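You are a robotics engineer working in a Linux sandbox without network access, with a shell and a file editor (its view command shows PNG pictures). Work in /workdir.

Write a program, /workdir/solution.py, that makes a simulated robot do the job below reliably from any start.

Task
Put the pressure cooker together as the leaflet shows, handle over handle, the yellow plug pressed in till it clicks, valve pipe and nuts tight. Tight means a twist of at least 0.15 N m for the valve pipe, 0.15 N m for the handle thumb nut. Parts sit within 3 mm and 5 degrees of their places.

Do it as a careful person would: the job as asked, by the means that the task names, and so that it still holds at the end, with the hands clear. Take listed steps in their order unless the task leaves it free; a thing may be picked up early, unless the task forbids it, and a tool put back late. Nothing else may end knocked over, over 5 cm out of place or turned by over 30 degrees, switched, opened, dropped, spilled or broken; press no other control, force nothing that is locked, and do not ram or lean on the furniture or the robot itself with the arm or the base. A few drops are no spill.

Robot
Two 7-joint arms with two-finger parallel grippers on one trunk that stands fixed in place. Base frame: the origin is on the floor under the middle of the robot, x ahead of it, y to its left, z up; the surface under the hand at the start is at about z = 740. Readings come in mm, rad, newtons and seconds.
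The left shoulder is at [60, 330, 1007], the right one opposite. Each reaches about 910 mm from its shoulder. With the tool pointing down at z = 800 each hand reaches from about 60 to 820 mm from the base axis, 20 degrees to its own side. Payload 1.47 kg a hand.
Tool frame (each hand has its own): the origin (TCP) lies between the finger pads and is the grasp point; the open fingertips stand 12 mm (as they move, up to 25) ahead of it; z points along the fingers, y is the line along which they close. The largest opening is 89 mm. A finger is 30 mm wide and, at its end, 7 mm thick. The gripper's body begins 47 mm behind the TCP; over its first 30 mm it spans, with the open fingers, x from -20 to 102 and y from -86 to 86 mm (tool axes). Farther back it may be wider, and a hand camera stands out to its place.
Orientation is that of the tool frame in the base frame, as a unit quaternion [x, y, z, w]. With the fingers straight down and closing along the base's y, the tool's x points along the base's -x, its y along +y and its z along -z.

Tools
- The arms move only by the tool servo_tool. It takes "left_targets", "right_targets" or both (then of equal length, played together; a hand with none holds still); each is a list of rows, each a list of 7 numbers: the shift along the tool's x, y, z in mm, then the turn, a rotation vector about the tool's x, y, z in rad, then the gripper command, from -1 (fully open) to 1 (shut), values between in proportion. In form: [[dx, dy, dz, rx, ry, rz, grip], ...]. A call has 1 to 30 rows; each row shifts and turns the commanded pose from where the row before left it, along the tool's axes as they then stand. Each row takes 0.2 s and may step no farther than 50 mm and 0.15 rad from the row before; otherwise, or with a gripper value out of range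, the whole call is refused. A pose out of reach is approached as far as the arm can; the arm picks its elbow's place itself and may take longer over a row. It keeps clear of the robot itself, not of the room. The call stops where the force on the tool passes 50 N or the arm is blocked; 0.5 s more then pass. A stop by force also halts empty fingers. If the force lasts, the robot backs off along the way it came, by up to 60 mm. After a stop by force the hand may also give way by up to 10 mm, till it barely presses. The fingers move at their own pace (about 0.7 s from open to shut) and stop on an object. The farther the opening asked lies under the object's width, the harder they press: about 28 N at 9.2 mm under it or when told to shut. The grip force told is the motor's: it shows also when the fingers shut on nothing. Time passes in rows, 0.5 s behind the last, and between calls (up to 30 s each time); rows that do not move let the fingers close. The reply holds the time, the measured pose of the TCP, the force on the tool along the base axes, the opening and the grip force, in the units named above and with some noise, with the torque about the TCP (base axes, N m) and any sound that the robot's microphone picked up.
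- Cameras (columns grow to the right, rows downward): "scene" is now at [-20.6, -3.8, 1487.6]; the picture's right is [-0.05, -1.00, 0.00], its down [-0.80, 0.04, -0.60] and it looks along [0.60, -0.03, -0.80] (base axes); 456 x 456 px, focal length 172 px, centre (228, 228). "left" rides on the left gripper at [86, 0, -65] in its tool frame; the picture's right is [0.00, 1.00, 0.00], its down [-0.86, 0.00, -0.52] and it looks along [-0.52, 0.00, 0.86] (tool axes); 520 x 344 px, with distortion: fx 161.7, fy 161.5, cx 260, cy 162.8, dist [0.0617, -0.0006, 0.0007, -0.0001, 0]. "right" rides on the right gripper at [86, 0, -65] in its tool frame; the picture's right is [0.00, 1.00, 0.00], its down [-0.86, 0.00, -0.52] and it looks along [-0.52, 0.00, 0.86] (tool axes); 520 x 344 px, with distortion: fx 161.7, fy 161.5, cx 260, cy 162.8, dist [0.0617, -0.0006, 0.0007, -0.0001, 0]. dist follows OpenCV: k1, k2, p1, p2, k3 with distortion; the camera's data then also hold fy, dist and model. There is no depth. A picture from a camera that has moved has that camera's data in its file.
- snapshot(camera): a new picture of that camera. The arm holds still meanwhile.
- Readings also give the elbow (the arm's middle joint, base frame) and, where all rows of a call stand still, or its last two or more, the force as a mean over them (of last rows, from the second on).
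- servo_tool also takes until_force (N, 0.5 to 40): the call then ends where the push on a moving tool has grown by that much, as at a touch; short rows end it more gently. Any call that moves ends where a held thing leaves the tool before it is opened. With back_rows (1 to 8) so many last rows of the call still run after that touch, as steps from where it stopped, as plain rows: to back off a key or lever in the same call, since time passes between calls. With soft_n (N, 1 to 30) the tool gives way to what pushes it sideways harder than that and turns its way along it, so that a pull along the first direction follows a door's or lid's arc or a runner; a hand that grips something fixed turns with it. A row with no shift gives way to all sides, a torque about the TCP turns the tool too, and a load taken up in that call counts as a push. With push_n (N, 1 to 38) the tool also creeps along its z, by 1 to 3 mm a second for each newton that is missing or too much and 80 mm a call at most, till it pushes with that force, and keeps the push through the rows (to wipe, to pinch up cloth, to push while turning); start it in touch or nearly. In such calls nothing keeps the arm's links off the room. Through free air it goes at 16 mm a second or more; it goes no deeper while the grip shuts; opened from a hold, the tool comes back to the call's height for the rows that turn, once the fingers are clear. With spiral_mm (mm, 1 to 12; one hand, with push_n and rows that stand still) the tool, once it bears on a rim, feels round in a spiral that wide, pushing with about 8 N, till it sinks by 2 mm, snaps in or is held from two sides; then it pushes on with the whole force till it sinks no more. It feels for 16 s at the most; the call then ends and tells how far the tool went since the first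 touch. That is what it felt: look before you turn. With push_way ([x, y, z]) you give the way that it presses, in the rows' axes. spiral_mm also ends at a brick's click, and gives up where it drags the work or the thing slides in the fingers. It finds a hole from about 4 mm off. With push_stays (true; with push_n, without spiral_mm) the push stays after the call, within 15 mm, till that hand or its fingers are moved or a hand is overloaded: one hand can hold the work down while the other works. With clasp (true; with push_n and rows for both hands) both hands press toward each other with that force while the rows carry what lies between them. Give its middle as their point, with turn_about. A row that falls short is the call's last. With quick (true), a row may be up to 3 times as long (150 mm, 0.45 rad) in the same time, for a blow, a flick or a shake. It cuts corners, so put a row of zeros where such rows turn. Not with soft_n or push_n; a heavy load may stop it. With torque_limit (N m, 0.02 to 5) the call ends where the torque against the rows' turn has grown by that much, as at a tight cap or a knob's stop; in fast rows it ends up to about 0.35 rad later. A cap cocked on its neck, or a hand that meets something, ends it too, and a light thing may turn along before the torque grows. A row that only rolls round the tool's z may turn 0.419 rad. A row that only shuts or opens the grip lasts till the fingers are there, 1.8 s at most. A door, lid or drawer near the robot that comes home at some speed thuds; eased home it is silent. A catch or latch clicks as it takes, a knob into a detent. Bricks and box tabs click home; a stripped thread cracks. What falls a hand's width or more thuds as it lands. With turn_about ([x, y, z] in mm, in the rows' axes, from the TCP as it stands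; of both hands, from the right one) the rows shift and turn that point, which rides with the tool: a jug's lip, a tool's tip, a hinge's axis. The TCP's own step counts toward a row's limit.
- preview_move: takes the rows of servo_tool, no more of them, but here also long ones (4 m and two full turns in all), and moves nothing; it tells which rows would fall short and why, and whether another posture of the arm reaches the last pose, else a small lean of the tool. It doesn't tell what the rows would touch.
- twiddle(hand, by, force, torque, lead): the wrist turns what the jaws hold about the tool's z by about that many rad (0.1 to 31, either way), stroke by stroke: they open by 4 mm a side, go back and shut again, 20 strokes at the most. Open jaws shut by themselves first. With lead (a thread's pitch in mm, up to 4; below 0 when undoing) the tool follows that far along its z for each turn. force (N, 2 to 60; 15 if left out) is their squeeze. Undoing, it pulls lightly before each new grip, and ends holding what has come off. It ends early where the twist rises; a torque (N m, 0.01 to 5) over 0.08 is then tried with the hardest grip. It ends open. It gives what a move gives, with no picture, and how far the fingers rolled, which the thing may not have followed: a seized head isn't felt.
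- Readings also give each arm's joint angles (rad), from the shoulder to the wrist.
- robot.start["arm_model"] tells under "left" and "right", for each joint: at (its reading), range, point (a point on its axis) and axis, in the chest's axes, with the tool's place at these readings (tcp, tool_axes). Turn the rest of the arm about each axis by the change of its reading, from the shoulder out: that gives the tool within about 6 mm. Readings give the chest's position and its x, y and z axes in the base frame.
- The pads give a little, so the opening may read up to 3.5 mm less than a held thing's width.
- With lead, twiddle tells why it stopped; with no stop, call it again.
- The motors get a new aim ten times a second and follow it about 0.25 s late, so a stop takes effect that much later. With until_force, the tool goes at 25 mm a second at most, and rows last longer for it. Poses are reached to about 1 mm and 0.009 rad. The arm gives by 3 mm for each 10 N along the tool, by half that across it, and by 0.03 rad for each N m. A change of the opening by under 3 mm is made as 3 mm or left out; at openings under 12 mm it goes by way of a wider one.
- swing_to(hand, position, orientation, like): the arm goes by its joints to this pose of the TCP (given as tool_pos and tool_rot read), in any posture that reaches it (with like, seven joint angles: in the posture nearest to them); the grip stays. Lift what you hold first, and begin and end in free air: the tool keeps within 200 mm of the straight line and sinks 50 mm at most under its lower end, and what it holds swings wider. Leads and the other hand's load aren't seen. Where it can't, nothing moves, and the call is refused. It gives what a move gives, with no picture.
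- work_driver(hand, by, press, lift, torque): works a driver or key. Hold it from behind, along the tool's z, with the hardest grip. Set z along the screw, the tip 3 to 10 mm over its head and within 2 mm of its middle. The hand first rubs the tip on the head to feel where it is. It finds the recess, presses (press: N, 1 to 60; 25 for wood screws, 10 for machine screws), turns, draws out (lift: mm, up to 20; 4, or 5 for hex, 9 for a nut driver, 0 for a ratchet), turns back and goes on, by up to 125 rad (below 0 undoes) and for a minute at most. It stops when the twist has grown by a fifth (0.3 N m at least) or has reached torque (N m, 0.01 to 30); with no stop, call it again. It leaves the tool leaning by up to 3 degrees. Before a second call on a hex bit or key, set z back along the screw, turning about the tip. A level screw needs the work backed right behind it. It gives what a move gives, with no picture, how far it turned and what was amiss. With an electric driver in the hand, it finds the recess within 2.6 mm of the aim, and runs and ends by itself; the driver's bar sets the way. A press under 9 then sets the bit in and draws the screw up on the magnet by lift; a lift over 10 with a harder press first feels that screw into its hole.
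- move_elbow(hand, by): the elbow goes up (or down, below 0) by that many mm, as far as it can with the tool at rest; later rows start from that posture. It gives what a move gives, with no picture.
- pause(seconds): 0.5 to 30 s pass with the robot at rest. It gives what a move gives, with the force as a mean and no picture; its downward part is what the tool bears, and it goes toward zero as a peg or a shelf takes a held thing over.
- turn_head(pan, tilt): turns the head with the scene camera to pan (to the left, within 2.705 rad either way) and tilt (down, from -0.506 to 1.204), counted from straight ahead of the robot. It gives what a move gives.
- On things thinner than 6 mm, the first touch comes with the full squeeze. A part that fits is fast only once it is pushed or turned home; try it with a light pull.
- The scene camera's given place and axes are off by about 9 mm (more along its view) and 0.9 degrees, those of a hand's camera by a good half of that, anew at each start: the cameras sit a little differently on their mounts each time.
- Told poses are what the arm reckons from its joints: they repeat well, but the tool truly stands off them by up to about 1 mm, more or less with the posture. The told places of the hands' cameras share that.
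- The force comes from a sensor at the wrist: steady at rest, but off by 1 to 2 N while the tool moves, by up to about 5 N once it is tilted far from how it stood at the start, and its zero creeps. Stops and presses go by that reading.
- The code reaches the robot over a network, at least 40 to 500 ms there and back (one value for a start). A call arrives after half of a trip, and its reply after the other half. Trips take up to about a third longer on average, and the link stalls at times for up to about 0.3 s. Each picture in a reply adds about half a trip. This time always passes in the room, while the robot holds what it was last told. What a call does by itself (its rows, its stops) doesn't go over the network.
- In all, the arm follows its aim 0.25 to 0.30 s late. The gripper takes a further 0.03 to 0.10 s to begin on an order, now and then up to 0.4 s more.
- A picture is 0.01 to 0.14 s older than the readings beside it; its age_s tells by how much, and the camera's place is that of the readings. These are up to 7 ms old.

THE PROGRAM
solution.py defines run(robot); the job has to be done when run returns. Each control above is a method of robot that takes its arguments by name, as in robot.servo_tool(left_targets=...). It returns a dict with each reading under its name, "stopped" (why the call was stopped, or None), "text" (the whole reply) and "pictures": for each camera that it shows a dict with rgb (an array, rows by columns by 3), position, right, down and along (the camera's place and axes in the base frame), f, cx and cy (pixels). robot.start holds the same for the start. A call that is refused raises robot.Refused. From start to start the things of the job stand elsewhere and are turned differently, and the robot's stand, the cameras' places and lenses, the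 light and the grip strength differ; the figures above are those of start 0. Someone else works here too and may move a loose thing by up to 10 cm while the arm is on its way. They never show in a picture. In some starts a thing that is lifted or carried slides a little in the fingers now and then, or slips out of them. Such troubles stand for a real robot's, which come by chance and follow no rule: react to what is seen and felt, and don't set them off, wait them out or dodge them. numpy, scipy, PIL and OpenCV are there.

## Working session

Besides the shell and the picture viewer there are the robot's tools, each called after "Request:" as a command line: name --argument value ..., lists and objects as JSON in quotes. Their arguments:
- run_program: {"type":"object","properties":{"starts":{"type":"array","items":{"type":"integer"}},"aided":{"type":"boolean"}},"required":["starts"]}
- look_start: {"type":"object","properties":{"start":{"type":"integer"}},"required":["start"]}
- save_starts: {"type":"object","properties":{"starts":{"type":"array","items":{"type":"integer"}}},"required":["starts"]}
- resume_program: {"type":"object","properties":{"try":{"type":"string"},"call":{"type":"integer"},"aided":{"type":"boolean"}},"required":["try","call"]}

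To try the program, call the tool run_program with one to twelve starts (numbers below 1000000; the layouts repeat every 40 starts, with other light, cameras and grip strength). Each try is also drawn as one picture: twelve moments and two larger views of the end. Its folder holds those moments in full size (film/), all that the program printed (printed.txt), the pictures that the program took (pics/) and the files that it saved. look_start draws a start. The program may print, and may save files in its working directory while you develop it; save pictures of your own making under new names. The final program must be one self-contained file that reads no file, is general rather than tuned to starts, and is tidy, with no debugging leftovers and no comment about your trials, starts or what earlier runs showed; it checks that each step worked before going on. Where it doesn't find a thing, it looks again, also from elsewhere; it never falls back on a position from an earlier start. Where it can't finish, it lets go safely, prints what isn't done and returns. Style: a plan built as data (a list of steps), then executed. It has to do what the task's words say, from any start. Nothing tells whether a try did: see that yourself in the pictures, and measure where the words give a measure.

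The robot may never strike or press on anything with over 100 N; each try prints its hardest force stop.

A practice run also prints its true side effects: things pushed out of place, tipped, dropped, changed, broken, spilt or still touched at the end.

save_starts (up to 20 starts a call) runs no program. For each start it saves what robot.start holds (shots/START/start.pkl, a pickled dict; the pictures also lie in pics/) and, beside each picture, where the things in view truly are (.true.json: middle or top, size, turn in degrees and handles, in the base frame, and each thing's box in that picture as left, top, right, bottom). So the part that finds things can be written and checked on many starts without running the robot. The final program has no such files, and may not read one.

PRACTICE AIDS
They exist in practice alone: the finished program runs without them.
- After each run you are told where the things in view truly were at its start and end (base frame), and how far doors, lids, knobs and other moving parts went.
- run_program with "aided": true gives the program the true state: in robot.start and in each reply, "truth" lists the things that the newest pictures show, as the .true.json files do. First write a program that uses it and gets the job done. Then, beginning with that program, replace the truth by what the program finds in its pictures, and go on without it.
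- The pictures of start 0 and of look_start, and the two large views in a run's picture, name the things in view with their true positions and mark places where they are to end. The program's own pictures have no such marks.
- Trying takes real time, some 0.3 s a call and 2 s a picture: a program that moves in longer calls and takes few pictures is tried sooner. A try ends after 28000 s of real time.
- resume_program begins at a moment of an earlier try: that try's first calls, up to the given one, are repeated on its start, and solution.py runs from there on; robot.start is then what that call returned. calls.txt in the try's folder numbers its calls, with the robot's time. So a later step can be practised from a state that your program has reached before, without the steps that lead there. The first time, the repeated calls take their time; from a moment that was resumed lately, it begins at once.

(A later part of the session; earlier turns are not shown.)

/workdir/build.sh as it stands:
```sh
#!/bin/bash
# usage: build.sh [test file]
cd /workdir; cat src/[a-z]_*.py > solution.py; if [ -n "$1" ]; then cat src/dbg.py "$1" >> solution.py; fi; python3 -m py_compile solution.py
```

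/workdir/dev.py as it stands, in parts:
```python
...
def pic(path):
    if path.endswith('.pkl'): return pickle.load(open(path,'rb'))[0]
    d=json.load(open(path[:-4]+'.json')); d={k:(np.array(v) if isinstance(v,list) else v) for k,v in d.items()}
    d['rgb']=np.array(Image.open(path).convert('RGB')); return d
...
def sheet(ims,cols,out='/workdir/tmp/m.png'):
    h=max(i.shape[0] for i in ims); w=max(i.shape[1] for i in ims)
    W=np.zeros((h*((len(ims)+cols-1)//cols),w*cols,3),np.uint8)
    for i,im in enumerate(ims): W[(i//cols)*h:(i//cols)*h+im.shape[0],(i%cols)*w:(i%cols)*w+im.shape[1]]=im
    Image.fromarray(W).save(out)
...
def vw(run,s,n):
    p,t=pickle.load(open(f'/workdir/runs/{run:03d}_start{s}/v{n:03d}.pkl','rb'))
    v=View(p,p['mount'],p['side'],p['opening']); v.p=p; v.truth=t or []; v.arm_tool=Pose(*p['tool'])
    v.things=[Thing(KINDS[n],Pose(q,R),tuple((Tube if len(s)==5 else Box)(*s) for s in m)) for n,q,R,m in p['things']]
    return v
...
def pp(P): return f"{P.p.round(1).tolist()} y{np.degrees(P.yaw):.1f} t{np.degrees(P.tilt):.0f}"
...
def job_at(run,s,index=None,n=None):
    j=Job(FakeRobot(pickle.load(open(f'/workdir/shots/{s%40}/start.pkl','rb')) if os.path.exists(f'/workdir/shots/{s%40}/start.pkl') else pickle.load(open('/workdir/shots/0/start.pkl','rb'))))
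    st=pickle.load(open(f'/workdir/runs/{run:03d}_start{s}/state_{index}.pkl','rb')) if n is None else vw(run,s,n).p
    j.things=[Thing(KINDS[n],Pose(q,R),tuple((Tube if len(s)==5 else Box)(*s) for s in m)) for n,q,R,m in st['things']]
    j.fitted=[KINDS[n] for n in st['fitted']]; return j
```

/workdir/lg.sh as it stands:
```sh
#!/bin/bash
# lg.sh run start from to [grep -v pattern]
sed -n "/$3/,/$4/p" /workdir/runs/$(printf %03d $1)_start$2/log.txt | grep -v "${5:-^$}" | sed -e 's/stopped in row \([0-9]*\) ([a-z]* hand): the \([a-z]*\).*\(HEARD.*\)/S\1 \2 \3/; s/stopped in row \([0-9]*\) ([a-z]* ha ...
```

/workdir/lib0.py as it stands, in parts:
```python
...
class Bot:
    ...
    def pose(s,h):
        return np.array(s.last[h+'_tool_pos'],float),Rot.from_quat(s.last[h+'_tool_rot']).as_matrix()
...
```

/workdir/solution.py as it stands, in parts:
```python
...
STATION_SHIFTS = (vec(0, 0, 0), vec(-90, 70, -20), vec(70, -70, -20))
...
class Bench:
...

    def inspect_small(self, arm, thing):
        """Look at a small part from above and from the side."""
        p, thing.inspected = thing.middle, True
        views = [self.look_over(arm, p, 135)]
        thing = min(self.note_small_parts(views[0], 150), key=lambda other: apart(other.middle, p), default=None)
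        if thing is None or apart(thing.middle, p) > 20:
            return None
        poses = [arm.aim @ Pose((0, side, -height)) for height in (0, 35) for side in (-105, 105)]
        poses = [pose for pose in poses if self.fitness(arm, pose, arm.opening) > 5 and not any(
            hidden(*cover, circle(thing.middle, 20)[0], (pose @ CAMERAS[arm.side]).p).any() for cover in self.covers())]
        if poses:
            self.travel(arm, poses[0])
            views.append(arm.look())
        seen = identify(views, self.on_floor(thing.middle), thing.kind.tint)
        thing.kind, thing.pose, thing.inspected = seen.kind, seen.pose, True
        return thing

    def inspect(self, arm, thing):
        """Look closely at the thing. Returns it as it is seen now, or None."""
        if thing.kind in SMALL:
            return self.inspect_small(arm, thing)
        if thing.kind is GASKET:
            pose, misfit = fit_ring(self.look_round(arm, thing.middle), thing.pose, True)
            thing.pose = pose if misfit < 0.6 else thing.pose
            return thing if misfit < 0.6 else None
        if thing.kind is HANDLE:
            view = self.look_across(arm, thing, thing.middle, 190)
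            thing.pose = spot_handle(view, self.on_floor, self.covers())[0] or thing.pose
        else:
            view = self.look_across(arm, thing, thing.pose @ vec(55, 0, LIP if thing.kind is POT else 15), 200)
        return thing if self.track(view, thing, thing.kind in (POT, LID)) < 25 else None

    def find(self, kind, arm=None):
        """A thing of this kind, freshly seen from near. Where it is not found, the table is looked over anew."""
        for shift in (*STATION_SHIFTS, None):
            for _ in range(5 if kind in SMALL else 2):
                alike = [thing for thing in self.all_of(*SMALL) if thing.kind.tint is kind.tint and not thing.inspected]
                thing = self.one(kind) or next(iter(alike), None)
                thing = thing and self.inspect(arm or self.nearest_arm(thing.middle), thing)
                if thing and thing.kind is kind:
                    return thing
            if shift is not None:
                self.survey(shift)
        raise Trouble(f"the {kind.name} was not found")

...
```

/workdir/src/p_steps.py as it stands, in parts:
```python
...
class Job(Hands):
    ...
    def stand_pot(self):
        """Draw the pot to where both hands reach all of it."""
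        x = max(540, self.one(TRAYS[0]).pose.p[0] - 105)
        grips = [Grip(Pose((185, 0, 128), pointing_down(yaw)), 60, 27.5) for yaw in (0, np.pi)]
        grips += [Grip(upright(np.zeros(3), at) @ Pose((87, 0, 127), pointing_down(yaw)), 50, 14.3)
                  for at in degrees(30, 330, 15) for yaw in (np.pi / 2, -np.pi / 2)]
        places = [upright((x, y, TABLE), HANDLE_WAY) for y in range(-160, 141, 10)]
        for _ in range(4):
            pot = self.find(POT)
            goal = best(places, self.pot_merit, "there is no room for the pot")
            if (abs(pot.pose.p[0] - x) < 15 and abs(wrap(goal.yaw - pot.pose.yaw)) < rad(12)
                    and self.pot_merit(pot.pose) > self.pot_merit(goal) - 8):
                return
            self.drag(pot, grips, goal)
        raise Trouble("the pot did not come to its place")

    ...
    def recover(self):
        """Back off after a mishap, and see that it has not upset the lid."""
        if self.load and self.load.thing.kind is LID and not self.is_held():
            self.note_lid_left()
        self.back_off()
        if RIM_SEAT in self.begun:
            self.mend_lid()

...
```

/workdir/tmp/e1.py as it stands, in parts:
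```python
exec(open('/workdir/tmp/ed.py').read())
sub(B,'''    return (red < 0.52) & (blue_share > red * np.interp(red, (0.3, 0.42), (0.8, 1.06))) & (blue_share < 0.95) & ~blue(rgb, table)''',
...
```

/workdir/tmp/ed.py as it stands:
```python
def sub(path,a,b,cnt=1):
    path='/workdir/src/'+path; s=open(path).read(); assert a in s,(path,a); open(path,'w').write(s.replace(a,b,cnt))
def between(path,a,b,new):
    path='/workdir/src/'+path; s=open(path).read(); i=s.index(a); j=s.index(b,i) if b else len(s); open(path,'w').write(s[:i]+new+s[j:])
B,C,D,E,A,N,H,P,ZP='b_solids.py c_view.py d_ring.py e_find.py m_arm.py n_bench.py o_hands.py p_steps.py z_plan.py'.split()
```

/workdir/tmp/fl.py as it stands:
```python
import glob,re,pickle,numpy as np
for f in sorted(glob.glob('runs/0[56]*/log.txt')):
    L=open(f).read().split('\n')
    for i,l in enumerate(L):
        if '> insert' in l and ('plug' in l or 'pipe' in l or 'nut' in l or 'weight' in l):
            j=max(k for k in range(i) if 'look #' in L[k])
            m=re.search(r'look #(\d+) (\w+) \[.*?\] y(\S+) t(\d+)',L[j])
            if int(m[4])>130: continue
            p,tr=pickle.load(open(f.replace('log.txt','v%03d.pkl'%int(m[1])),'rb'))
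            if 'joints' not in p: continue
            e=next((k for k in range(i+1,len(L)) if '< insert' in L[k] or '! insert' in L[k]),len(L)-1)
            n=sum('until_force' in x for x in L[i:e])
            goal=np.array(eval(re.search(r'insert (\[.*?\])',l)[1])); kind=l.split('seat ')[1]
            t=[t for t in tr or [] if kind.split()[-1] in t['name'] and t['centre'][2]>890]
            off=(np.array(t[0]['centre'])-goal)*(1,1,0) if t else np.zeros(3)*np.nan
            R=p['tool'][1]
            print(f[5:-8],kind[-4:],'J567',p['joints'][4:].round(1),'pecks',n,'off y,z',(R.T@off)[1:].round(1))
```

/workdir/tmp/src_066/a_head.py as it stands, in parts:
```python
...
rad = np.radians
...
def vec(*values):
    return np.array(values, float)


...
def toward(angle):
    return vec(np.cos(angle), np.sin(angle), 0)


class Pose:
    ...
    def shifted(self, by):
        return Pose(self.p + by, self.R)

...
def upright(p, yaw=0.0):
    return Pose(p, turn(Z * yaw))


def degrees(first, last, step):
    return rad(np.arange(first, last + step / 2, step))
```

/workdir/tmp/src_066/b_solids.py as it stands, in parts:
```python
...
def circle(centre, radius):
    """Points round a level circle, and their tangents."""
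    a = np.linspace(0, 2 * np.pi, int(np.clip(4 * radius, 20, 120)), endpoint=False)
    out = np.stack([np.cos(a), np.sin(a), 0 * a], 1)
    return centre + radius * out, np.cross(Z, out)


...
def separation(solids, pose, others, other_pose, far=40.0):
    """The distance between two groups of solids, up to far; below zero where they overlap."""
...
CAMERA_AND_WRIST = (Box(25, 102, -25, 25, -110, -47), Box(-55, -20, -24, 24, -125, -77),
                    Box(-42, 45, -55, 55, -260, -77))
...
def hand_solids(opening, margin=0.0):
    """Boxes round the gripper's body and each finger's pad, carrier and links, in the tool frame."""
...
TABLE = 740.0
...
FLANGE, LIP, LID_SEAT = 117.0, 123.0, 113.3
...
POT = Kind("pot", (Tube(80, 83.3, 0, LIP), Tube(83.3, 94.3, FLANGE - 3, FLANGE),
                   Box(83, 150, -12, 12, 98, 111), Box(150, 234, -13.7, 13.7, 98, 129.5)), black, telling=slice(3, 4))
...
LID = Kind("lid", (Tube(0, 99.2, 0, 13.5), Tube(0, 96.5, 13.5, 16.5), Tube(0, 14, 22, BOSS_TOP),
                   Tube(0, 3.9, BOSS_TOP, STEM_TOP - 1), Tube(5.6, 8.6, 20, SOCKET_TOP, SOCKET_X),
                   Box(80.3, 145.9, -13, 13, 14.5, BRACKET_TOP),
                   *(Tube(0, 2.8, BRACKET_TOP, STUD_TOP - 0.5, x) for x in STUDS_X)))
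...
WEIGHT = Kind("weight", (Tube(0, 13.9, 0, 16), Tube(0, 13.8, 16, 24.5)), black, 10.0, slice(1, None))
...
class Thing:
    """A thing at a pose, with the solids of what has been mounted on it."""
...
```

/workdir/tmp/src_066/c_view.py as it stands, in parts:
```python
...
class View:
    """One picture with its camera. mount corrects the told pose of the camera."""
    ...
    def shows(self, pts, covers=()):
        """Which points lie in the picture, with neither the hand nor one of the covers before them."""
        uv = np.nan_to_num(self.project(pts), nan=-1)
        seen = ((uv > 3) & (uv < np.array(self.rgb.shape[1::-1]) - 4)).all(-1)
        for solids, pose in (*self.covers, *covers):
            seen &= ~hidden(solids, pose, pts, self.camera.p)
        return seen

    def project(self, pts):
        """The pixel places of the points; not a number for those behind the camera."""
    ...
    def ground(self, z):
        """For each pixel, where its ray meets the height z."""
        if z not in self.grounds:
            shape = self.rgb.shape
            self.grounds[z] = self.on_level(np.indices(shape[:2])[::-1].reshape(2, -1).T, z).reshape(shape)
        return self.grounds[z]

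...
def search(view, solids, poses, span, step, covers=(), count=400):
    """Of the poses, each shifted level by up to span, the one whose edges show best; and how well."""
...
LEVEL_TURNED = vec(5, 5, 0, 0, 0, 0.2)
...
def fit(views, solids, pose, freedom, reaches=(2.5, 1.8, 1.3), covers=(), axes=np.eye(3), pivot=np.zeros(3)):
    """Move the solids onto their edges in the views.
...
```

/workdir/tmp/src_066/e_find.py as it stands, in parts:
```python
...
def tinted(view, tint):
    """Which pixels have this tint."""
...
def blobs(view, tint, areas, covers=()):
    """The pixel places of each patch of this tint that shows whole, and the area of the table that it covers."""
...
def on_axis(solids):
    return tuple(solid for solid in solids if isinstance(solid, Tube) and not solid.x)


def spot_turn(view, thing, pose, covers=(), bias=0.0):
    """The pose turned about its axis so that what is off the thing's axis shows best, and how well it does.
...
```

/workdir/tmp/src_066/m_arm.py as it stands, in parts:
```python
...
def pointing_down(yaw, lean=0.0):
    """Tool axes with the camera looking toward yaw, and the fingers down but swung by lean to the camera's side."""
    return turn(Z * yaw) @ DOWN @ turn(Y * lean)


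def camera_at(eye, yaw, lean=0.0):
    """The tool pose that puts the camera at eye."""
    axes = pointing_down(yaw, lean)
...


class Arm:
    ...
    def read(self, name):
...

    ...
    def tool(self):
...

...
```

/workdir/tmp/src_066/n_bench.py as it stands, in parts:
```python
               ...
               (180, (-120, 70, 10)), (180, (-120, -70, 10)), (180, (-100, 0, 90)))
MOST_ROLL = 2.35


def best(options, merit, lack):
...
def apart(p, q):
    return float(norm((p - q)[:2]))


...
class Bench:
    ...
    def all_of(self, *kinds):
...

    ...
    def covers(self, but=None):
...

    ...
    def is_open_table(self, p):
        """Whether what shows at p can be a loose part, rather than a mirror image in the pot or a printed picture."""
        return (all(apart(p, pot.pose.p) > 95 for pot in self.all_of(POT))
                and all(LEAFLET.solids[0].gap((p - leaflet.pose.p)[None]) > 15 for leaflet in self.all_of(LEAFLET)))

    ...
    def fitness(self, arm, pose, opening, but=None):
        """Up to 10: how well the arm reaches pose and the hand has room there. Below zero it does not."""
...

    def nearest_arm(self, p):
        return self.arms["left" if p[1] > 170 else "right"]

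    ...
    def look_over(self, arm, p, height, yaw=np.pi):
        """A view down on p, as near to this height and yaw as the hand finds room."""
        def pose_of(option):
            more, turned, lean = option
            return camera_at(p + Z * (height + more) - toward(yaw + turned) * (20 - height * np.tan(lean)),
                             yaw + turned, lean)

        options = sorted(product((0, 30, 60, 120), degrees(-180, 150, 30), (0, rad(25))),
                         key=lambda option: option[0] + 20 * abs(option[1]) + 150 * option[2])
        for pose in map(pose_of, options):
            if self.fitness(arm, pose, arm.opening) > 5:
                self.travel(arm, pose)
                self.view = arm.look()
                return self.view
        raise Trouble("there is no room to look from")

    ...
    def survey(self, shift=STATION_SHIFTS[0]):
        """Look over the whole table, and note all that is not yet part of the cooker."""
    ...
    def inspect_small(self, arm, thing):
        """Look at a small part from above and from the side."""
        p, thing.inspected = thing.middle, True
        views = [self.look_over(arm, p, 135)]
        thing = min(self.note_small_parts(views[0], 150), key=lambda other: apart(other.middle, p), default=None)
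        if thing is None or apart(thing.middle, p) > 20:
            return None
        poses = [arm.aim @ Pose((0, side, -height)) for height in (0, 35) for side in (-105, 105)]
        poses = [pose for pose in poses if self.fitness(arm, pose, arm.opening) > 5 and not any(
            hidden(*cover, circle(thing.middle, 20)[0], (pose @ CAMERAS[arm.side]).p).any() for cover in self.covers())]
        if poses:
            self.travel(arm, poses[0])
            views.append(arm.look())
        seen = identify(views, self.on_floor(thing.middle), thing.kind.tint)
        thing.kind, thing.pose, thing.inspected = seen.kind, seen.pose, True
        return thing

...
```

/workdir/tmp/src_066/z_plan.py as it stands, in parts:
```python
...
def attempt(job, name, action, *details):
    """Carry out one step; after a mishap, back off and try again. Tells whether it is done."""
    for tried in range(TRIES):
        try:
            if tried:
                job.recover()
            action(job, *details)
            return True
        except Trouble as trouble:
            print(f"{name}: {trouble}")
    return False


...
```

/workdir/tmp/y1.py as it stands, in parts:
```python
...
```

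View /workdir/tmp/m.png

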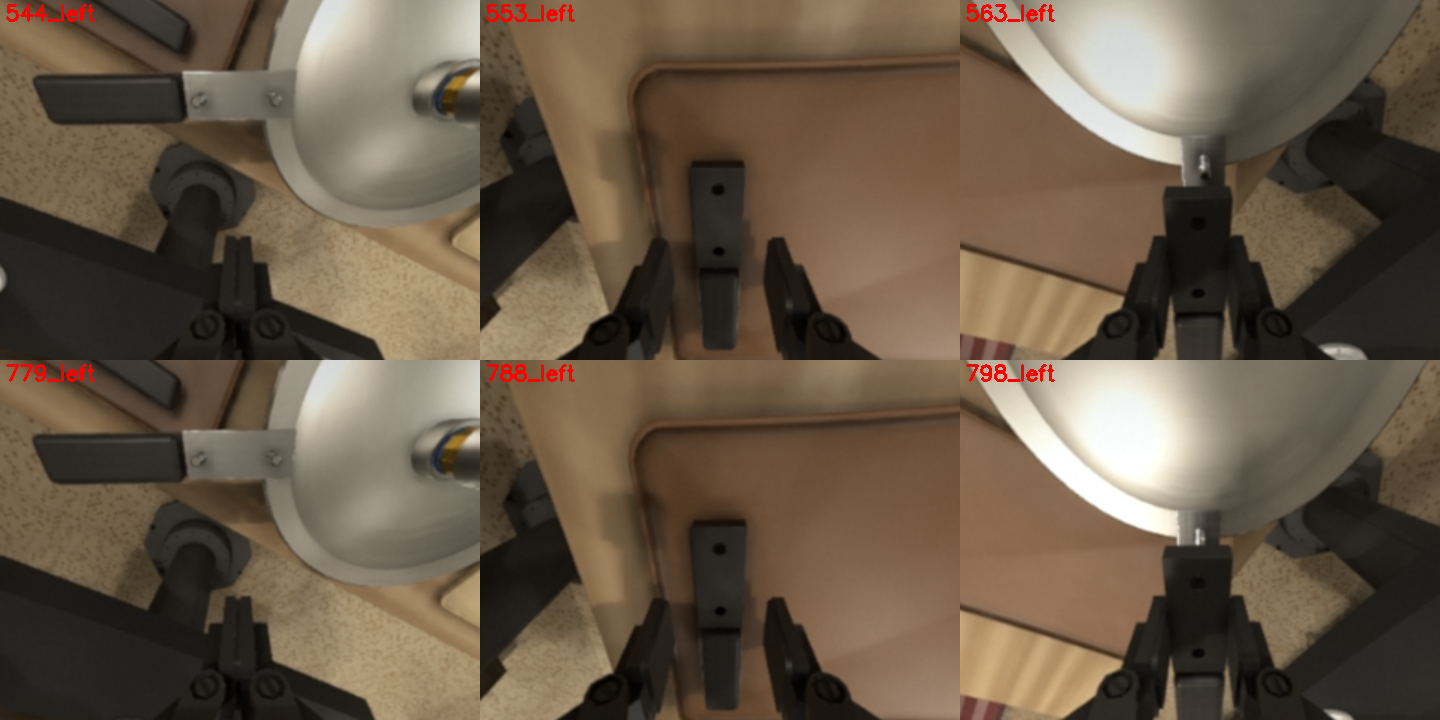

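```bash
cd /workdir && cat > tmp/y2.py <<'E'
exec(open('dev.py').read())
for n in ('518_right','523_left','544_left','548_left','553_left','563_left','753_left','763_left','779_left','783_left','788_left','798_left','811_right'):
    v=View(pic(f'runs/066_start141/pics/{n}.png'),side=n[4:],opening=46)
    lid=Thing(LID,upright((541,-23,TABLE+LID_SEAT),rad(118)))
    P=search(v,on_axis(lid.solids),[lid.pose],16,1,(),250)[0]; P=spot_turn(v,lid,P,(),.06)[0]; P,sh=fit([v],lid.solids,P,LEVEL_TURNED)
    pot=upright((541,-21,TABLE),rad(118)); H=hand_solids(46)+CAMERA_AND_WRIST
    print(n,'tool',pp(v.tool),'lid',pp(P),round(sh,2),'room',[round(separation(H,v.tool.shifted(-Z*d),POT.solids,pot,60.),1) for d in (0,32)])
print(hand_solids(46),CAMERA_AND_WRIST,POT.solids,sep='\n')
E
python3 tmp/y2.py; sed -n '519,563p' runs/066_start141/calls.txt | awk '{printf "%s:%s:%s ", $1,$2,substr($4,1,2)}'
```

```text
518_right tool [580.5, -0.2, 1058.0] y0.2 t160 lid [544.8, -14.4, 853.3] y116.9 t0 0.63 room [60.0, 60.0]
523_left tool [430.0, 249.0, 877.0] y-28.7 t180 lid [541.0, -23.0, 853.3] y110.0 t0 0.0 room [17.8, 3.9]
544_left tool [427.6, 48.8, 964.4] y29.2 t180 lid [545.9, -14.3, 853.3] y120.1 t0 0.52 room [60.0, 49.2]
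548_left tool [422.8, 214.9, 877.1] y1.5 t180 lid [540.7, -23.6, 853.3] y125.1 t0 0.38 room [-6.9, -14.6]
553_left tool [490.0, 253.3, 802.6] y91.7 t180 lid [541.0, -23.0, 853.3] y110.0 t0 0.0 room [20.9, 18.1]
563_left tool [483.6, 88.4, 939.3] y-60.6 t179 lid [548.4, -30.4, 853.3] y120.6 t0 0.39 room [49.0, 21.1]
753_left tool [533.0, -11.7, 981.1] y-35.7 t180 lid [548.6, -27.2, 853.3] y121.1 t0 0.43 room [60.0, 60.0]
763_left tool [431.5, 249.2, 876.4] y-28.3 t180 lid [541.0, -23.0, 853.3] y110.0 t0 0.0 room [16.9, 2.2]
779_left tool [429.5, 39.2, 965.0] y30.3 t180 lid [548.9, -21.6, 853.3] y121.1 t0 0.51 room [60.0, 48.1]
783_left tool [422.2, 214.4, 876.8] y1.2 t180 lid [535.9, -25.5, 853.3] y113.3 t0 0.27 room [-7.0, -14.8]
788_left tool [488.1, 251.9, 802.0] y90.7 t180 lid [541.0, -23.0, 853.3] y110.0 t0 0.0 room [20.2, 17.5]
798_left tool [483.8, 80.0, 938.7] y-59.0 t179 lid [549.2, -30.2, 853.3] y116.3 t0 0.31 room [49.8, 23.7]
811_right tool [458.6, -14.1, 1002.4] y30.8 t180 lid [545.8, -19.8, 853.3] y120.6 t0 0.52 room [60.0, 60.0]
(Box(x0=-22, x1=30, y0=-86, y1=86, low=-105, high=-47.0), Box(x0=-15.0, x1=15.0, y0=np.float64(-30.5), y1=np.float64(-23.5), low=-50, high=22.96470588235294), Box(x0=-9.0, x1=9.0, y0=np.float64(-36.5), y1=np.float64(-25.0), low=-50, high=16.96470588235294), Box(x0=-18.0, x1=20.0, y0=np.float64(-68.0), y1=np.float64(-25.0), low=-50, high=-10.035294117647059), Box(x0=-15.0, x1=15.0, y0=np.float64(23.5), y1=np.float64(30.5), low=-50, high=22.96470588235294), Box(x0=-9.0, x1=9.0, y0=np.float64(25.0), y1=np.float64(36.5), low=-50, high=16.96470588235294), Box(x0=-18.0, x1=20.0, y0=np.float64(25.0), y1=np.float64(68.0), low=-50, high=-10.035294117647059))
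(Box(x0=25, x1=102, y0=-25, y1=25, low=-110, high=-47), Box(x0=-55, x1=-20, y0=-24, y1=24, low=-125, high=-77), Box(x0=-42, x1=45, y0=-55, y1=55, low=-260, high=-77))
(Tube(inner=80, outer=83.3, low=0, high=123.0, x=0.0), Tube(inner=83.3, outer=94.3, low=114.0, high=117.0, x=0.0), Box(x0=83, x1=150, y0=-12, y1=12, low=98, high=111), Box(x0=150, x1=234, y0=-13.7, y1=13.7, low=98, high=129.5))
519:913.6:se 520:914.7:se 521:915.7:se 522:916.8:se 523:917.9:se 524:920.2:se 525:921.5:pa 526:922.6:se 527:923.6:se 528:925.9:se 529:927.2:pa 530:928.2:se 531:929.3:se 532:930.4:se 533:931.5:se 534:932.5:se 535:933.6:se 536:935.6:se 537:936.9:pa 538:938.0:se 539:939.1:se 540:940.1:se 541:941.2:se 542:942.3:se 543:943.3:se 544:945.5:se 545:946.8:pa 546:947.9:se 547:949.0:se 548:950.1:se 549:951.1:se 550:953.3:se 551:954.6:pa 552:955.9:se 553:956.9:se 554:958.0:se 555:959.1:se 556:960.1:se 557:961.2:se 558:963.1:se 559:964.5:pa 560:965.5:se 561:966.6:se 562:967.7:se 563:968.7:se 
```

```bash
cd /workdir && python3 - <<'E'
exec(open('tmp/ed.py').read())
sub(N,'''    def nearest_arm(self, p):
''','''    def is_roomy(self, arm, pose):
        """Whether the hand can stand at pose, and shut there or open for a grip."""
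        return all(self.fitness(arm, pose, opening) > 5 for opening in (arm.opening, 0, WIDEST_GRIP))

    def nearest_arm(self, p):
''')
sub(N,"MOST_ROLL = 2.35\n","MOST_ROLL = 2.35\nWIDEST_GRIP = 60\n")
sub(N,"            if self.fitness(arm, pose, arm.opening) > 5:\n","            if self.is_roomy(arm, pose):\n")
sub(N,"if self.fitness(arm, pose, arm.opening) > 5 and not any(","if self.is_roomy(arm, pose) and not any(")
sub(P,"pointing_down(yaw)), 60, 27.5)","pointing_down(yaw)), WIDEST_GRIP, 27.5)")
E
./build.sh tmp/x0.py; awk 'length>120' src/[a-z]_*.py | wc -l
```

```text
0
```

Request:
run_program --starts '[132,138,141,20,87,116]' --aided true

```text
start 132: the program ran to its end; ended at 1274 s after 822 calls; force stops 0; side effects: none; picture: runs/068_start132/film.png
truly, at the start (base frame, mm): small pressure cooker pot middle [669.0, 40.0, 805.0], turned 177.0 degrees; lid gasket middle [660.0, -249.0, 756.0], turned -93.0 degrees; small pressure cooker lid middle [679.0, 408.0, 767.0], turned 27.0 degrees; valve washer middle [687.0, -215.0, 753.0], turned -93.0 degrees; valve weight middle [620.0, -247.0, 757.0], turned -93.0 degrees; lid handle middle [478.0, 387.0, 753.0], turned -89.0 degrees; safety plug middle [535.0, -313.0, 752.0], turned 82.0 degrees; valve pipe middle [678.0, -285.0, 759.0], turned -93.0 degrees; handle thumb nut middle [469.0, -162.0, 752.0], turned 51.0 degrees; handle thumb nut middle [491.0, -259.0, 752.0], turned -19.0 degrees
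truly, at the end (base frame, mm): small pressure cooker pot middle [507.0, 49.0, 805.0], turned 121.0 degrees; small pressure cooker lid middle [531.0, 6.0, 876.0], turned 121.0 degrees; valve weight middle [543.0, -13.0, 919.0], turned -96.0 degrees; lid handle middle [463.0, 123.0, 879.0], turned 120.0 degrees; handle thumb nut middle [474.0, 104.0, 890.0], turned -172.0 degrees; handle thumb nut middle [495.0, 67.0, 890.0], turned 64.0 degrees; brown tray middle [603.0, 390.0, 746.0], turned -89.0 degrees; beige tray middle [610.0, -247.0, 746.0], turned -93.0 degrees; yellow t-shirt middle [712.0, -500.0, 762.0], its own corners (two of the hem, then the upper outer ends) [[661.0, -523.0, 743.0], [716.0, -494.0, 742.0], [744.0, -562.0, 741.0], [668.0, -385.0, 741.0]], the middle of its top edge [757.0, -465.0, 742.0], 22% lying open
The plug is home, and its click was heard.
The valve pipe has taken a twist of 0.26 N m.
The nut has taken a twist of 0.29 N m.
The nut has taken a twist of 0.25 N m.
The pressure cooker is put together.

start 138: the program ran to its end; ended at 1511 s after 839 calls; force stops 0; side effects: none; picture: runs/068_start138/film.png
truly, at the start (base frame, mm): small pressure cooker pot middle [713.0, -92.0, 805.0], turned 1.0 degrees; lid gasket middle [663.0, -396.0, 756.0], turned -91.0 degrees; small pressure cooker lid middle [643.0, 174.0, 767.0], turned -171.0 degrees; valve washer middle [689.0, -361.0, 753.0], turned -91.0 degrees; valve weight middle [623.0, -395.0, 757.0], turned -91.0 degrees; lid handle middle [493.0, 148.0, 753.0], turned -81.0 degrees; safety plug middle [491.0, -382.0, 752.0], turned 177.0 degrees; valve pipe middle [682.0, -431.0, 759.0], turned -91.0 degrees; handle thumb nut middle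 [514.0, -236.0, 748.0], turned -52.0 degrees; handle thumb nut middle [503.0, -478.0, 752.0], turned 123.0 degrees; brown tray middle [616.0, 169.0, 746.0], turned -81.0 degrees
truly, at the end (base frame, mm): small pressure cooker pot middle [507.0, -51.0, 805.0], turned 118.0 degrees; small pressure cooker lid middle [529.0, -95.0, 876.0], turned 118.0 degrees; valve weight middle [540.0, -115.0, 919.0], turned -92.0 degrees; lid handle middle [466.0, 25.0, 879.0], turned 117.0 degrees; handle thumb nut middle [476.0, 5.0, 890.0], turned 83.0 degrees; beige tray middle [613.0, -394.0, 746.0], turned -91.0 degrees
The plug is home, and its click was heard.
The valve pipe has taken a twist of 0.23 N m.
The nut has taken a twist of 0.24 N m.
The nut has taken a twist of 0.22 N m.
The pressure cooker is put together.

start 141: the program ran to its end; ended at 1471 s after 796 calls; force stops 0; side effects: none; picture: runs/068_start141/film.png
truly, at the start (base frame, mm): small pressure cooker pot middle [711.0, -51.0, 805.0], turned -7.0 degrees; lid gasket middle [665.0, -385.0, 756.0], turned -90.0 degrees; small pressure cooker lid middle [642.0, 221.0, 767.0], turned -178.0 degrees; valve washer middle [690.0, -350.0, 753.0], turned -90.0 degrees; valve weight middle [625.0, -385.0, 757.0], turned -90.0 degrees; lid handle middle [490.0, 216.0, 753.0], turned -88.0 degrees; safety plug middle [526.0, -467.0, 752.0], turned -77.0 degrees; valve pipe middle [685.0, -420.0, 759.0], turned -90.0 degrees; handle thumb nut middle [510.0, -208.0, 748.0], turned 70.0 degrees; handle thumb nut middle [491.0, -420.0, 752.0], turned -96.0 degrees; beige tray middle [615.0, -385.0, 746.0], turned -90.0 degrees; brown tray middle [615.0, 220.0, 746.0],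 turned -88.0 degrees
truly, at the end (base frame, mm): small pressure cooker pot middle [507.0, 45.0, 805.0], turned 115.0 degrees; small pressure cooker lid middle [526.0, 1.0, 876.0], turned 115.0 degrees; valve washer middle [535.0, -20.0, 890.0], turned -96.0 degrees; valve weight middle [536.0, -20.0, 919.0], turned -94.0 degrees; lid handle middle [470.0, 125.0, 879.0], turned 114.0 degrees; handle thumb nut middle [496.0, 65.0, 890.0], turned 163.0 degrees; handle thumb nut middle [479.0, 103.0, 890.0], turned -29.0 degrees; beige tray middle [617.0, -385.0, 746.0], turned -90.0 degrees; brown tray middle [615.0, 220.0, 746.0], turned -88.0 degrees
The plug is home, and its click was heard.
The valve pipe has taken a twist of 0.22 N m.
The nut has taken a twist of 0.28 N m.
The nut has taken a twist of 0.22 N m.
The pressure cooker is put together.

start 20: the program ran to its end; ended at 1645 s after 1167 calls; force stops 0; side effects: none; picture: runs/068_start20/film.png
truly, at the start (base frame, mm): small pressure cooker pot middle [636.0, 90.0, 805.0], turned 178.0 degrees; lid gasket middle [665.0, -235.0, 756.0], turned -90.0 degrees; small pressure cooker lid middle [669.0, 369.0, 767.0], turned 57.0 degrees; valve washer middle [690.0, -200.0, 753.0], turned -90.0 degrees; valve weight middle [625.0, -235.0, 757.0], turned -90.0 degrees; lid handle middle [480.0, 395.0, 753.0], turned -101.0 degrees; safety plug middle [519.0, -185.0, 752.0], turned 65.0 degrees; valve pipe middle [685.0, -270.0, 759.0], turned -90.0 degrees; handle thumb nut middle [479.0, -286.0, 752.0], turned -81.0 degrees; handle thumb nut middle [523.0, -316.0, 752.0], turned 126.0 degrees; brown tray middle [603.0, 372.0, 746.0], turned -101.0 degrees; beige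 tray middle [615.0, -235.0, 746.0], turned -90.0 degrees
truly, at the end (base frame, mm): small pressure cooker pot middle [509.0, 46.0, 805.0], turned 120.0 degrees; small pressure cooker lid middle [532.0, 3.0, 877.0], turned 119.0 degrees; valve washer middle [544.0, -17.0, 890.0], turned -92.0 degrees; valve weight middle [625.0, -235.0, 757.0], turned -90.0 degrees; lid handle middle [480.0, 395.0, 753.0], turned -101.0 degrees; safety plug middle [568.0, -61.0, 884.0], turned -110.0 degrees; valve pipe middle [544.0, -17.0, 907.0], turned 43.0 degrees; handle thumb nut middle [479.0, -286.0, 752.0], turned -81.0 degrees; handle thumb nut middle [523.0, -316.0, 752.0], turned 126.0 degrees; brown tray middle [603.0, 372.0, 746.0], turned -101.0 degrees; yellow t-shirt middle [712.0, -501.0, 762.0], its own corners (two of the hem, then the upper outer ends) [[661.0, -524.0, 743.0], [716.0, -495.0, 742.0], [744.0, -562.0, 741.0], [668.0, -386.0, 741.0]], the middle of its top edge [757.0, -465.0, 742.0], 22% lying open; beige tray middle [615.0, -235.0, 746.0], turned -90.0 degrees
lay the gasket on the pot: the right arm did not get through: stopped in row 3 (right hand): the held thing left the tool; the commanded pose is now the measured one
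The plug is home, and its click was heard.
The valve pipe has taken a twist of 0.24 N m.
put the weight on: the weight was not found
put the weight on: the weight was not found
put the weight on: the weight was not found
put the weight on: the weight was not found
put the weight on: the weight was not found
put the weight on: the weight was not found
Not done: put the weight on; put the lid handle on; screw the inner thumb nut tight; screw the outer thumb nut tight; see that the weight is still on; see that handle stands over handle

start 87: the program ran to its end; ended at 1372 s after 886 calls; force stops 0; side effects: none; picture: runs/068_start87/film.png
truly, at the start (base frame, mm): small pressure cooker pot middle [674.0, -9.0, 805.0], turned -15.0 degrees; lid gasket middle [715.0, -335.0, 756.0], turned -90.0 degrees; small pressure cooker lid middle [694.0, 282.0, 767.0], turned 179.0 degrees; valve washer middle [740.0, -300.0, 753.0], turned -90.0 degrees; valve weight middle [675.0, -335.0, 757.0], turned -90.0 degrees; lid handle middle [542.0, 284.0, 753.0], turned -91.0 degrees; safety plug middle [561.0, -358.0, 752.0], turned -177.0 degrees; valve pipe middle [825.0, -194.0, 751.0], turned -154.0 degrees; handle thumb nut middle [534.0, -183.0, 748.0], turned 26.0 degrees; handle thumb nut middle [560.0, -395.0, 752.0], turned -90.0 degrees
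truly, at the end (base frame, mm): small pressure cooker pot middle [521.0, 38.0, 805.0], turned 119.0 degrees; small pressure cooker lid middle [543.0, -6.0, 876.0], turned 118.0 degrees; valve weight middle [555.0, -26.0, 919.0], turned -91.0 degrees; lid handle middle [479.0, 113.0, 879.0], turned 118.0 degrees; beige tray middle [665.0, -335.0, 746.0], turned -90.0 degrees; brown tray middle [667.0, 283.0, 746.0], turned -91.0 degrees
set the plug in its socket: the plug is no longer where it was seen
The plug is home, and its click was heard.
The valve pipe has taken a twist of 0.26 N m.
The nut has taken a twist of 0.26 N m.
The nut has taken a twist of 0.23 N m.
The pressure cooker is put together.

start 116: the program ran to its end; ended at 1524 s after 906 calls; force stops 0; side effects: none; picture: runs/068_start116/film.png
truly, at the start (base frame, mm): small pressure cooker pot middle [643.0, 12.0, 805.0], turned -159.0 degrees; lid gasket middle [665.0, -285.0, 756.0], turned -90.0 degrees; small pressure cooker lid middle [656.0, 378.0, 767.0], turned -170.0 degrees; valve washer middle [690.0, -250.0, 753.0], turned -90.0 degrees; valve weight middle [625.0, -285.0, 757.0], turned -90.0 degrees; lid handle middle [507.0, 351.0, 753.0], turned -80.0 degrees; safety plug middle [542.0, -247.0, 752.0], turned -95.0 degrees; valve pipe middle [795.0, -298.0, 751.0], turned -25.0 degrees; handle thumb nut middle [464.0, -287.0, 752.0], turned -95.0 degrees; handle thumb nut middle [510.0, -345.0, 752.0], turned -90.0 degrees; beige tray middle [615.0, -285.0, 746.0], turned -90.0 degrees
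truly, at the end (base frame, mm): small pressure cooker pot middle [505.0, 45.0, 805.0], turned 117.0 degrees; small pressure cooker lid middle [524.0, 4.0, 876.0], turned 116.0 degrees; valve weight middle [534.0, -16.0, 919.0], turned -95.0 degrees; lid handle middle [465.0, 125.0, 879.0], turned 116.0 degrees; handle thumb nut middle [475.0, 105.0, 890.0], turned -34.0 degrees; handle thumb nut middle [493.0, 68.0, 890.0], turned -44.0 degrees; brown tray middle [630.0, 373.0, 746.0], turned -80.0 degrees; beige tray middle [615.0, -284.0, 746.0], turned -90.0 degrees; yellow t-shirt middle [712.0, -551.0, 762.0], its own corners (two of the hem, then the upper outer ends) [[661.0, -574.0, 743.0], [716.0, -545.0, 742.0], [744.0, -612.0, 741.0], [668.0, -436.0, 741.0]], the middle of its top edge [757.0, -515.0, 742.0], 22% lying open
The plug is home, and its click was heard.
The valve pipe has taken a twist of 0.28 N m.
The nut has taken a twist of 0.23 N m.
The nut has taken a twist of 0.30 N m.
The pressure cooker is put together.
```

```bash
cd /workdir && W=175 ./lg.sh 68 20 "===== put the weight on" "!!!!!" "fit \|spot_turn" | head -42; python3 tmp/fl.py | grep ^068
```

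```text
 781.0 ===== put the weight on
 781.0 > bears seat weight
 781.0 < bears False
 781.0 > sight right seat weight
 785.1 look #88 right [485.2,-49.7,989.3] y29.4 t180 w 40.0 | washer[544,-17,890]y-92t0 pipe[544,-17,907]y43t0
 785.1 < sight [543.1,-17.1,905.6] y119.4 t0
 785.1 > find weight
 789.5 look #89 right [548.8,-158.0,882.9] y60.1 t180 w 40.0 | plug[568,-61,884]y-110t0
 789.5 small 
 791.7 look #90 right [548.8,-158.0,882.8] y60.1 t180 w 40.0 | plug[568,-61,884]y-110t0
 791.7 small 
 793.9 look #91 right [549.9,-159.0,882.6] y60.1 t180 w 40.0 | plug[568,-61,884]y-110t0
 793.9 small 
 796.2 look #92 right [549.9,-159.0,882.6] y60.1 t180 w 40.0 | plug[568,-61,884]y-110t0
 796.2 small 
 798.4 look #93 right [548.9,-159.0,882.8] y60.1 t180 w 40.0 | plug[568,-61,884]y-110t0
 798.4 small 
 798.4 > survey [0. 0. 0.]
 800.5 . left  [ 561.4 328.2 1028.3] F [1.1 0.1 1.3] Tz -0.02 w 60.0 
 801.6 look #94 left [561.1,328.4,1028.0] y0.3 t160 w 60.0 | 
 804.3 . right  [ 560.4 -320.9 1028.6] F [-0.1 -0.7 0.2] Tz 0.03 w 40.0 
 805.4 look #95 right [560.5,-320.8,1028.7] y-0.3 t160 w 40.0 | 
 807.3 . left  [ 399.8 449.4 1020. ] F [0.7 0.3 0.9] Tz -0.01 w 60.0 
 809.7 . right  [ 581.6 -1.3 1058.9] F [ 0. -0.8 0.5] Tz 0.04 w 40.0 
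 810.8 look #96 right [581.1,-0.8,1058.6] y-0.3 t160 w 40.0 | 
 810.8 small 
 810.8 small weight[623.5,-233.0,756.2]t0 nut[477.3,-284.2,752.0]t0
 810.8 small weight[623.6,-234.3,756.2]t0 nut[476.8,-285.0,752.0]t0 nut[521.0,-315.3,752.0]t0
 819.6 look #97 right [549.4,-158.5,883.2] y59.9 t180 w 40.0 | plug[568,-61,884]y-110t0
 819.6 small 
 821.9 look #98 right [549.4,-158.5,883.3] y59.9 t180 w 40.0 | plug[568,-61,884]y-110t0
 821.9 small 
 824.1 look #99 right [549.4,-158.4,883.3] y59.9 t180 w 40.0 | plug[568,-61,884]y-110t0
 824.1 small 
 826.3 look #100 right [549.4,-158.4,883.3] y59.9 t180 w 40.0 | plug[568,-61,884]y-110t0
 826.3 small 
 828.5 look #101 right [549.4,-158.4,883.3] y59.9 t180 w 40.0 | plug[568,-61,884]y-110t0
 828.5 small 
 828.5 > survey [-90. 70. -20.]
 830.2 . left  [ 470.1 399. 1008.6] F [0.4 0.5 0.7] Tz -0.03 w 60.0 
 831.3 look #102 left [470.4,398.6,1008.0] y0.0 t160 w 60.0 | 
 834.1 . right  [ 470.2 -251.7 1008.2] F [ 0. -0.5 0.3] Tz 0.02 w 40.0 
068_start116 plug J567 [ 2.2  1.2 -2.6] pecks 1 off y,z [-0.   0.2]
068_start116 pipe J567 [ 2.3  1.1 -2.6] pecks 1 off y,z [-1.4 -1. ]
068_start132 plug J567 [ 2.2  1.1 -2.7] pecks 2 off y,z [-0.1 -0.4]
068_start138 plug J567 [ 0.1 -0.4 -1.7] pecks 4 off y,z [-1.3  1.4]
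068_start141 plug J567 [ 2.3  1.3 -2.5] pecks 1 off y,z [ 1.  -0.5]
068_start20 plug J567 [ 2.1  1.  -2.7] pecks 4 off y,z [3.9 0.5]
068_start87 plug J567 [ 2.1  1.1 -2.7] pecks 1 off y,z [ 0.6 -0.5]
068_start87 pipe J567 [ 2.2  1.  -2.7] pecks 1 off y,z [-0.  -0.9]
```

```bash
cd /workdir && cat > tmp/y2.py <<'E'
exec(open('dev.py').read())
v=vw(68,20,89); j=job_at(68,20,n=89); c=vec(625,-235,757); print(v.camera.p,v.project(c[None]),v.shows(circle(c,24)[0],j.covers()).mean(),v.shows(circle(c,24)[0]).mean())
im=v.rgb.astype(np.uint8).copy(); G=v.ground(TABLE+8); sh=v.shows(G,j.covers())
m=np.dstack([tinted(v,black)*255,tinted(v,grey)*255,~sh*200]).astype(np.uint8)
sheet([im,m],2)
for t in (black,grey): print([(b.mean(0).round(),round(a)) for b,a in blobs(v,t,(80,9000))])
arm=j.arms['right']
for more in (0,30,60):
  print(more,[[round(j.fitness(arm,camera_at(c+Z*(135+more)-toward(np.pi+t)*20,np.pi+t),o)) for o in (40,0,60)] for t in degrees(-120,120,30)])
E
python3 tmp/y2.py
```

```text
[588.03 -84.88 953.46] [[338.82 156.43]] 1.0 1.0
[(array([192.,  49.]), 458), (array([340., 159.]), 647), (array([264., 214.]), 496)]
[(array([340., 159.]), 647), (array([186., 184.]), 202), (array([264., 214.]), 496)]
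0 [[0, 0, 0], [10, 10, 10], [10, 10, 10], [10, 10, 10], [10, 10, 10], [10, 10, 10], [10, 10, 10], [10, 10, 10], [6, 6, 6]]
30 [[0, 0, 0], [10, 10, 10], [10, 10, 10], [10, 10, 10], [10, 10, 10], [10, 10, 10], [10, 10, 10], [10, 10, 10], [6, 6, 6]]
60 [[0, 0, 0], [10, 10, 10], [10, 10, 10], [10, 10, 10], [10, 10, 10], [10, 10, 10], [10, 10, 10], [10, 10, 10], [6, 6, 6]]
```

View /workdir/tmp/m.png

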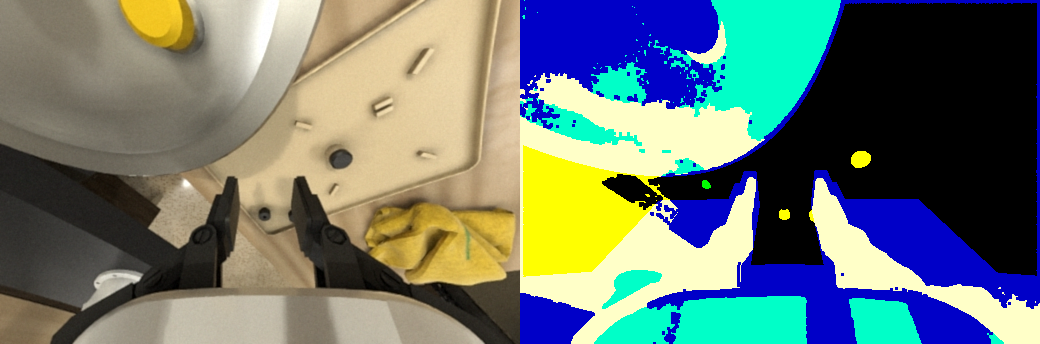

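```bash
cd /workdir && grep -n "weight\[5[6-9][0-9]\.[0-9], -1[01][0-9]\|weight\[5[6-9][0-9]\.[0-9], -9" runs/068_start20/log.txt | head -3 | cut -c1-220; cat > tmp/y2.py <<'E'
exec(open('dev.py').read())
last=None
for n in range(1,90):
    v=vw(68,20,n); w=[(t.middle//10*10).tolist() for t in v.things if t.kind is WEIGHT]
    if w!=last: print(n,v.p['where'][-2:],w,[pp(t.pose) for t in v.things if t.kind is POT]); last=w
E
python3 tmp/y2.py | cut -c1-250
```

```text
93: 144.4    small weight[650.4, 264.3, 752.2]t180 weight[582.1, -100.4, 753.9]t90 weight[623.6, -233.0, 756.2]t0 nut[477.5, -283.9, 752.0]t0 plug[682.8, -264.9, 753.8]t0 washer[689.0, -198.2, 753.5]t0 plug[516.2, -183.7
538: 878.3    small weight[624.5, -232.8, 756.2]t0 weight[561.6, -102.4, 752.2]t180
758:1176.8    small weight[624.9, -233.0, 756.2]t0 weight[563.1, -101.8, 752.2]t180
1 ['get_bearings', 'survey'] [] []
4 ['get_bearings', 'gauge'] [[650.0, 250.0, 750.0], [630.0, -240.0, 750.0]] ['[711.0, 82.0, 740.0] y179.0 t0']
21 ['look_round', 'look_over'] [[620.0, 270.0, 750.0], [650.0, 260.0, 750.0], [580.0, -110.0, 750.0], [620.0, -240.0, 750.0]] ['[539.0, -9.0, 740.0] y175.0 t0']
31 ['look_across', 'look_over'] [[650.0, 260.0, 750.0], [580.0, -110.0, 750.0], [620.0, 270.0, 750.0], [620.0, -240.0, 750.0]] ['[540.0, -13.0, 740.0] y-168.0 t0']
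36 ['look_across', 'look_over'] [[580.0, -110.0, 750.0], [620.0, 270.0, 750.0], [720.0, 450.0, 750.0], [650.0, 260.0, 750.0], [620.0, -240.0, 750.0]] ['[538.0, -11.0, 740.0] y118.0 t0']
54 ['look_across', 'look_over'] [[580.0, -110.0, 750.0], [720.0, 450.0, 750.0], [650.0, 260.0, 750.0], [620.0, 260.0, 750.0], [620.0, -240.0, 750.0]] ['[539.0, -14.0, 740.0] y-168.0 t0']
```

```bash
cd /workdir && python3 - <<'E'
exec(open('tmp/ed.py').read())
sub(N,'''        """Look at a small part from above and from the side."""
        p, thing.inspected = thing.middle, True
        views = [self.look_over(arm, p, 135)]
''','''        """Look at a small part from above and from the side. It is forgotten unless it shows."""
        p = thing.middle
        views = [self.look_over(arm, p, 135)]
        self.things = [other for other in self.things if other is not thing]
''')
sub(N,'''        """Whether what shows at p can be a loose part, rather than a mirror image in the pot or a printed picture."""
        return (all(apart(p, pot.pose.p) > 95 for pot in self.all_of(POT))
''','''        """Whether what shows at p can be a loose part: no mirror image in the pot, shadow of the lid or print."""
        return (all(apart(p, pot.pose.p) > 95 for pot in self.all_of(POT))
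                and all(apart(p, lid.pose.p) > 120 or LID in self.fitted for lid in self.all_of(LID))
''')
sub(ZP,'''                job.recover()
''','''                job.recover()
            if tried > 1:
                job.survey()
''')
sub(ZP,"after a mishap, back off and try again. Tells","after a mishap, back off and try again, later with a new look round. Tells")
E
grep -n "class Thing" -A12 src/b_solids.py; awk 'length>120' src/[a-z]_*.py; grep -n "===== put the weight" runs/068_start20/log.txt | head -1; grep -n " 78[01]\.[0-9] s" runs/068_start20/calls.txt; echo "resume('068_start20',12)" > tmp/y1.py; ./build.sh tmp/y1.py
```

```text
226:class Thing:
227-    """A thing at a pose, with the solids of what has been mounted on it."""
228-    kind: Kind
229-    pose: Pose
230-    mounted: tuple = ()
231-    inspected: bool = False
232-
233-    @property
234-    def solids(self):
235-        return self.kind.solids + self.mounted
236-
237-    @property
238-    def middle(self):
    """Carry out one step; after a mishap, back off and try again, later with a new look round. Tells whether it is done."""
458: 781.0  ===== put the weight on
501:501 781.0 s pause
502:502 781.1 s snapshot
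```

```bash
cd /workdir && python3 - <<'E'
exec(open('tmp/ed.py').read())
sub(ZP,"after a mishap, back off and try again, later with a new look round. Tells","after a mishap, back off, look round and try again. Tells")
E
./build.sh tmp/y1.py
```

```text
(no output)
```

Request:
resume_program --try "068_start20" --call 502 --aided true

```text
start 20: the program ran to its end; ended at 1523 s after 470 calls; force stops 0; side effects: none; picture: runs/069_start20/film.png
truly, at the start (base frame, mm): small pressure cooker pot middle [636.0, 90.0, 805.0], turned 178.0 degrees; lid gasket middle [665.0, -235.0, 756.0], turned -90.0 degrees; small pressure cooker lid middle [669.0, 369.0, 767.0], turned 57.0 degrees; valve washer middle [690.0, -200.0, 753.0], turned -90.0 degrees; valve weight middle [625.0, -235.0, 757.0], turned -90.0 degrees; lid handle middle [480.0, 395.0, 753.0], turned -101.0 degrees; safety plug middle [519.0, -185.0, 752.0], turned 65.0 degrees; valve pipe middle [685.0, -270.0, 759.0], turned -90.0 degrees; handle thumb nut middle [479.0, -286.0, 752.0], turned -81.0 degrees; handle thumb nut middle [523.0, -316.0, 752.0], turned 126.0 degrees; brown tray middle [603.0, 372.0, 746.0], turned -101.0 degrees; beige tray middle [615.0, -235.0, 746.0], turned -90.0 degrees
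truly, at the end (base frame, mm): small pressure cooker pot middle [508.0, 45.0, 805.0], turned 118.0 degrees; small pressure cooker lid middle [531.0, 1.0, 876.0], turned 118.0 degrees; valve washer middle [542.0, -19.0, 890.0], turned -93.0 degrees; valve weight middle [542.0, -20.0, 919.0], turned -92.0 degrees; lid handle middle [466.0, 120.0, 879.0], turned 118.0 degrees; valve pipe middle [542.0, -20.0, 907.0], turned 41.0 degrees; brown tray middle [603.0, 372.0, 746.0], turned -101.0 degrees; yellow t-shirt middle [712.0, -501.0, 762.0], its own corners (two of the hem, then the upper outer ends) [[661.0, -524.0, 743.0], [716.0, -495.0, 742.0], [744.0, -562.0, 741.0], [668.0, -386.0, 741.0]], the middle of its top edge [757.0, -465.0, 742.0], 22% lying open; beige tray middle [615.0, -235.0, 746.0], turned -90.0 degrees
put the lid handle on: the handle is no longer where it was seen
The nut has taken a twist of 0.26 N m.
The nut has taken a twist of 0.25 N m.
The pressure cooker is put together.
```

```bash
cd /workdir && python3 - <<'E'
exec(open('tmp/ed.py').read())
sub(N,'''    def inspect_small(self, arm, thing):''','''    def inspect_small(self, arm, thing, yaw):''')
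sub(N,'''        views = [self.look_over(arm, p, 135)]
        self.things = [other for other in self.things if other is not thing]
''','''        self.things = [other for other in self.things if other is not thing]
        views = [self.look_over(arm, p, 135, yaw)]
''')
sub(N,"    def inspect(self, arm, thing):","    def inspect(self, arm, thing, yaw=np.pi):")
sub(N,"return self.inspect_small(arm, thing)","return self.inspect_small(arm, thing, yaw)")
sub(N,"        for shift in (*STATION_SHIFTS, None):","        for shift, yaw in zip((*STATION_SHIFTS, None), rad((180, 180, 240, 120))):")
sub(N,"self.nearest_arm(thing.middle), thing)\n","self.nearest_arm(thing.middle), thing, yaw)\n")
E
grep -n "^rad\|^def rad" src/a_head.py; ./build.sh; awk 'length>120' solution.py | wc -l
```

```text
18:rad = np.radians
0
```

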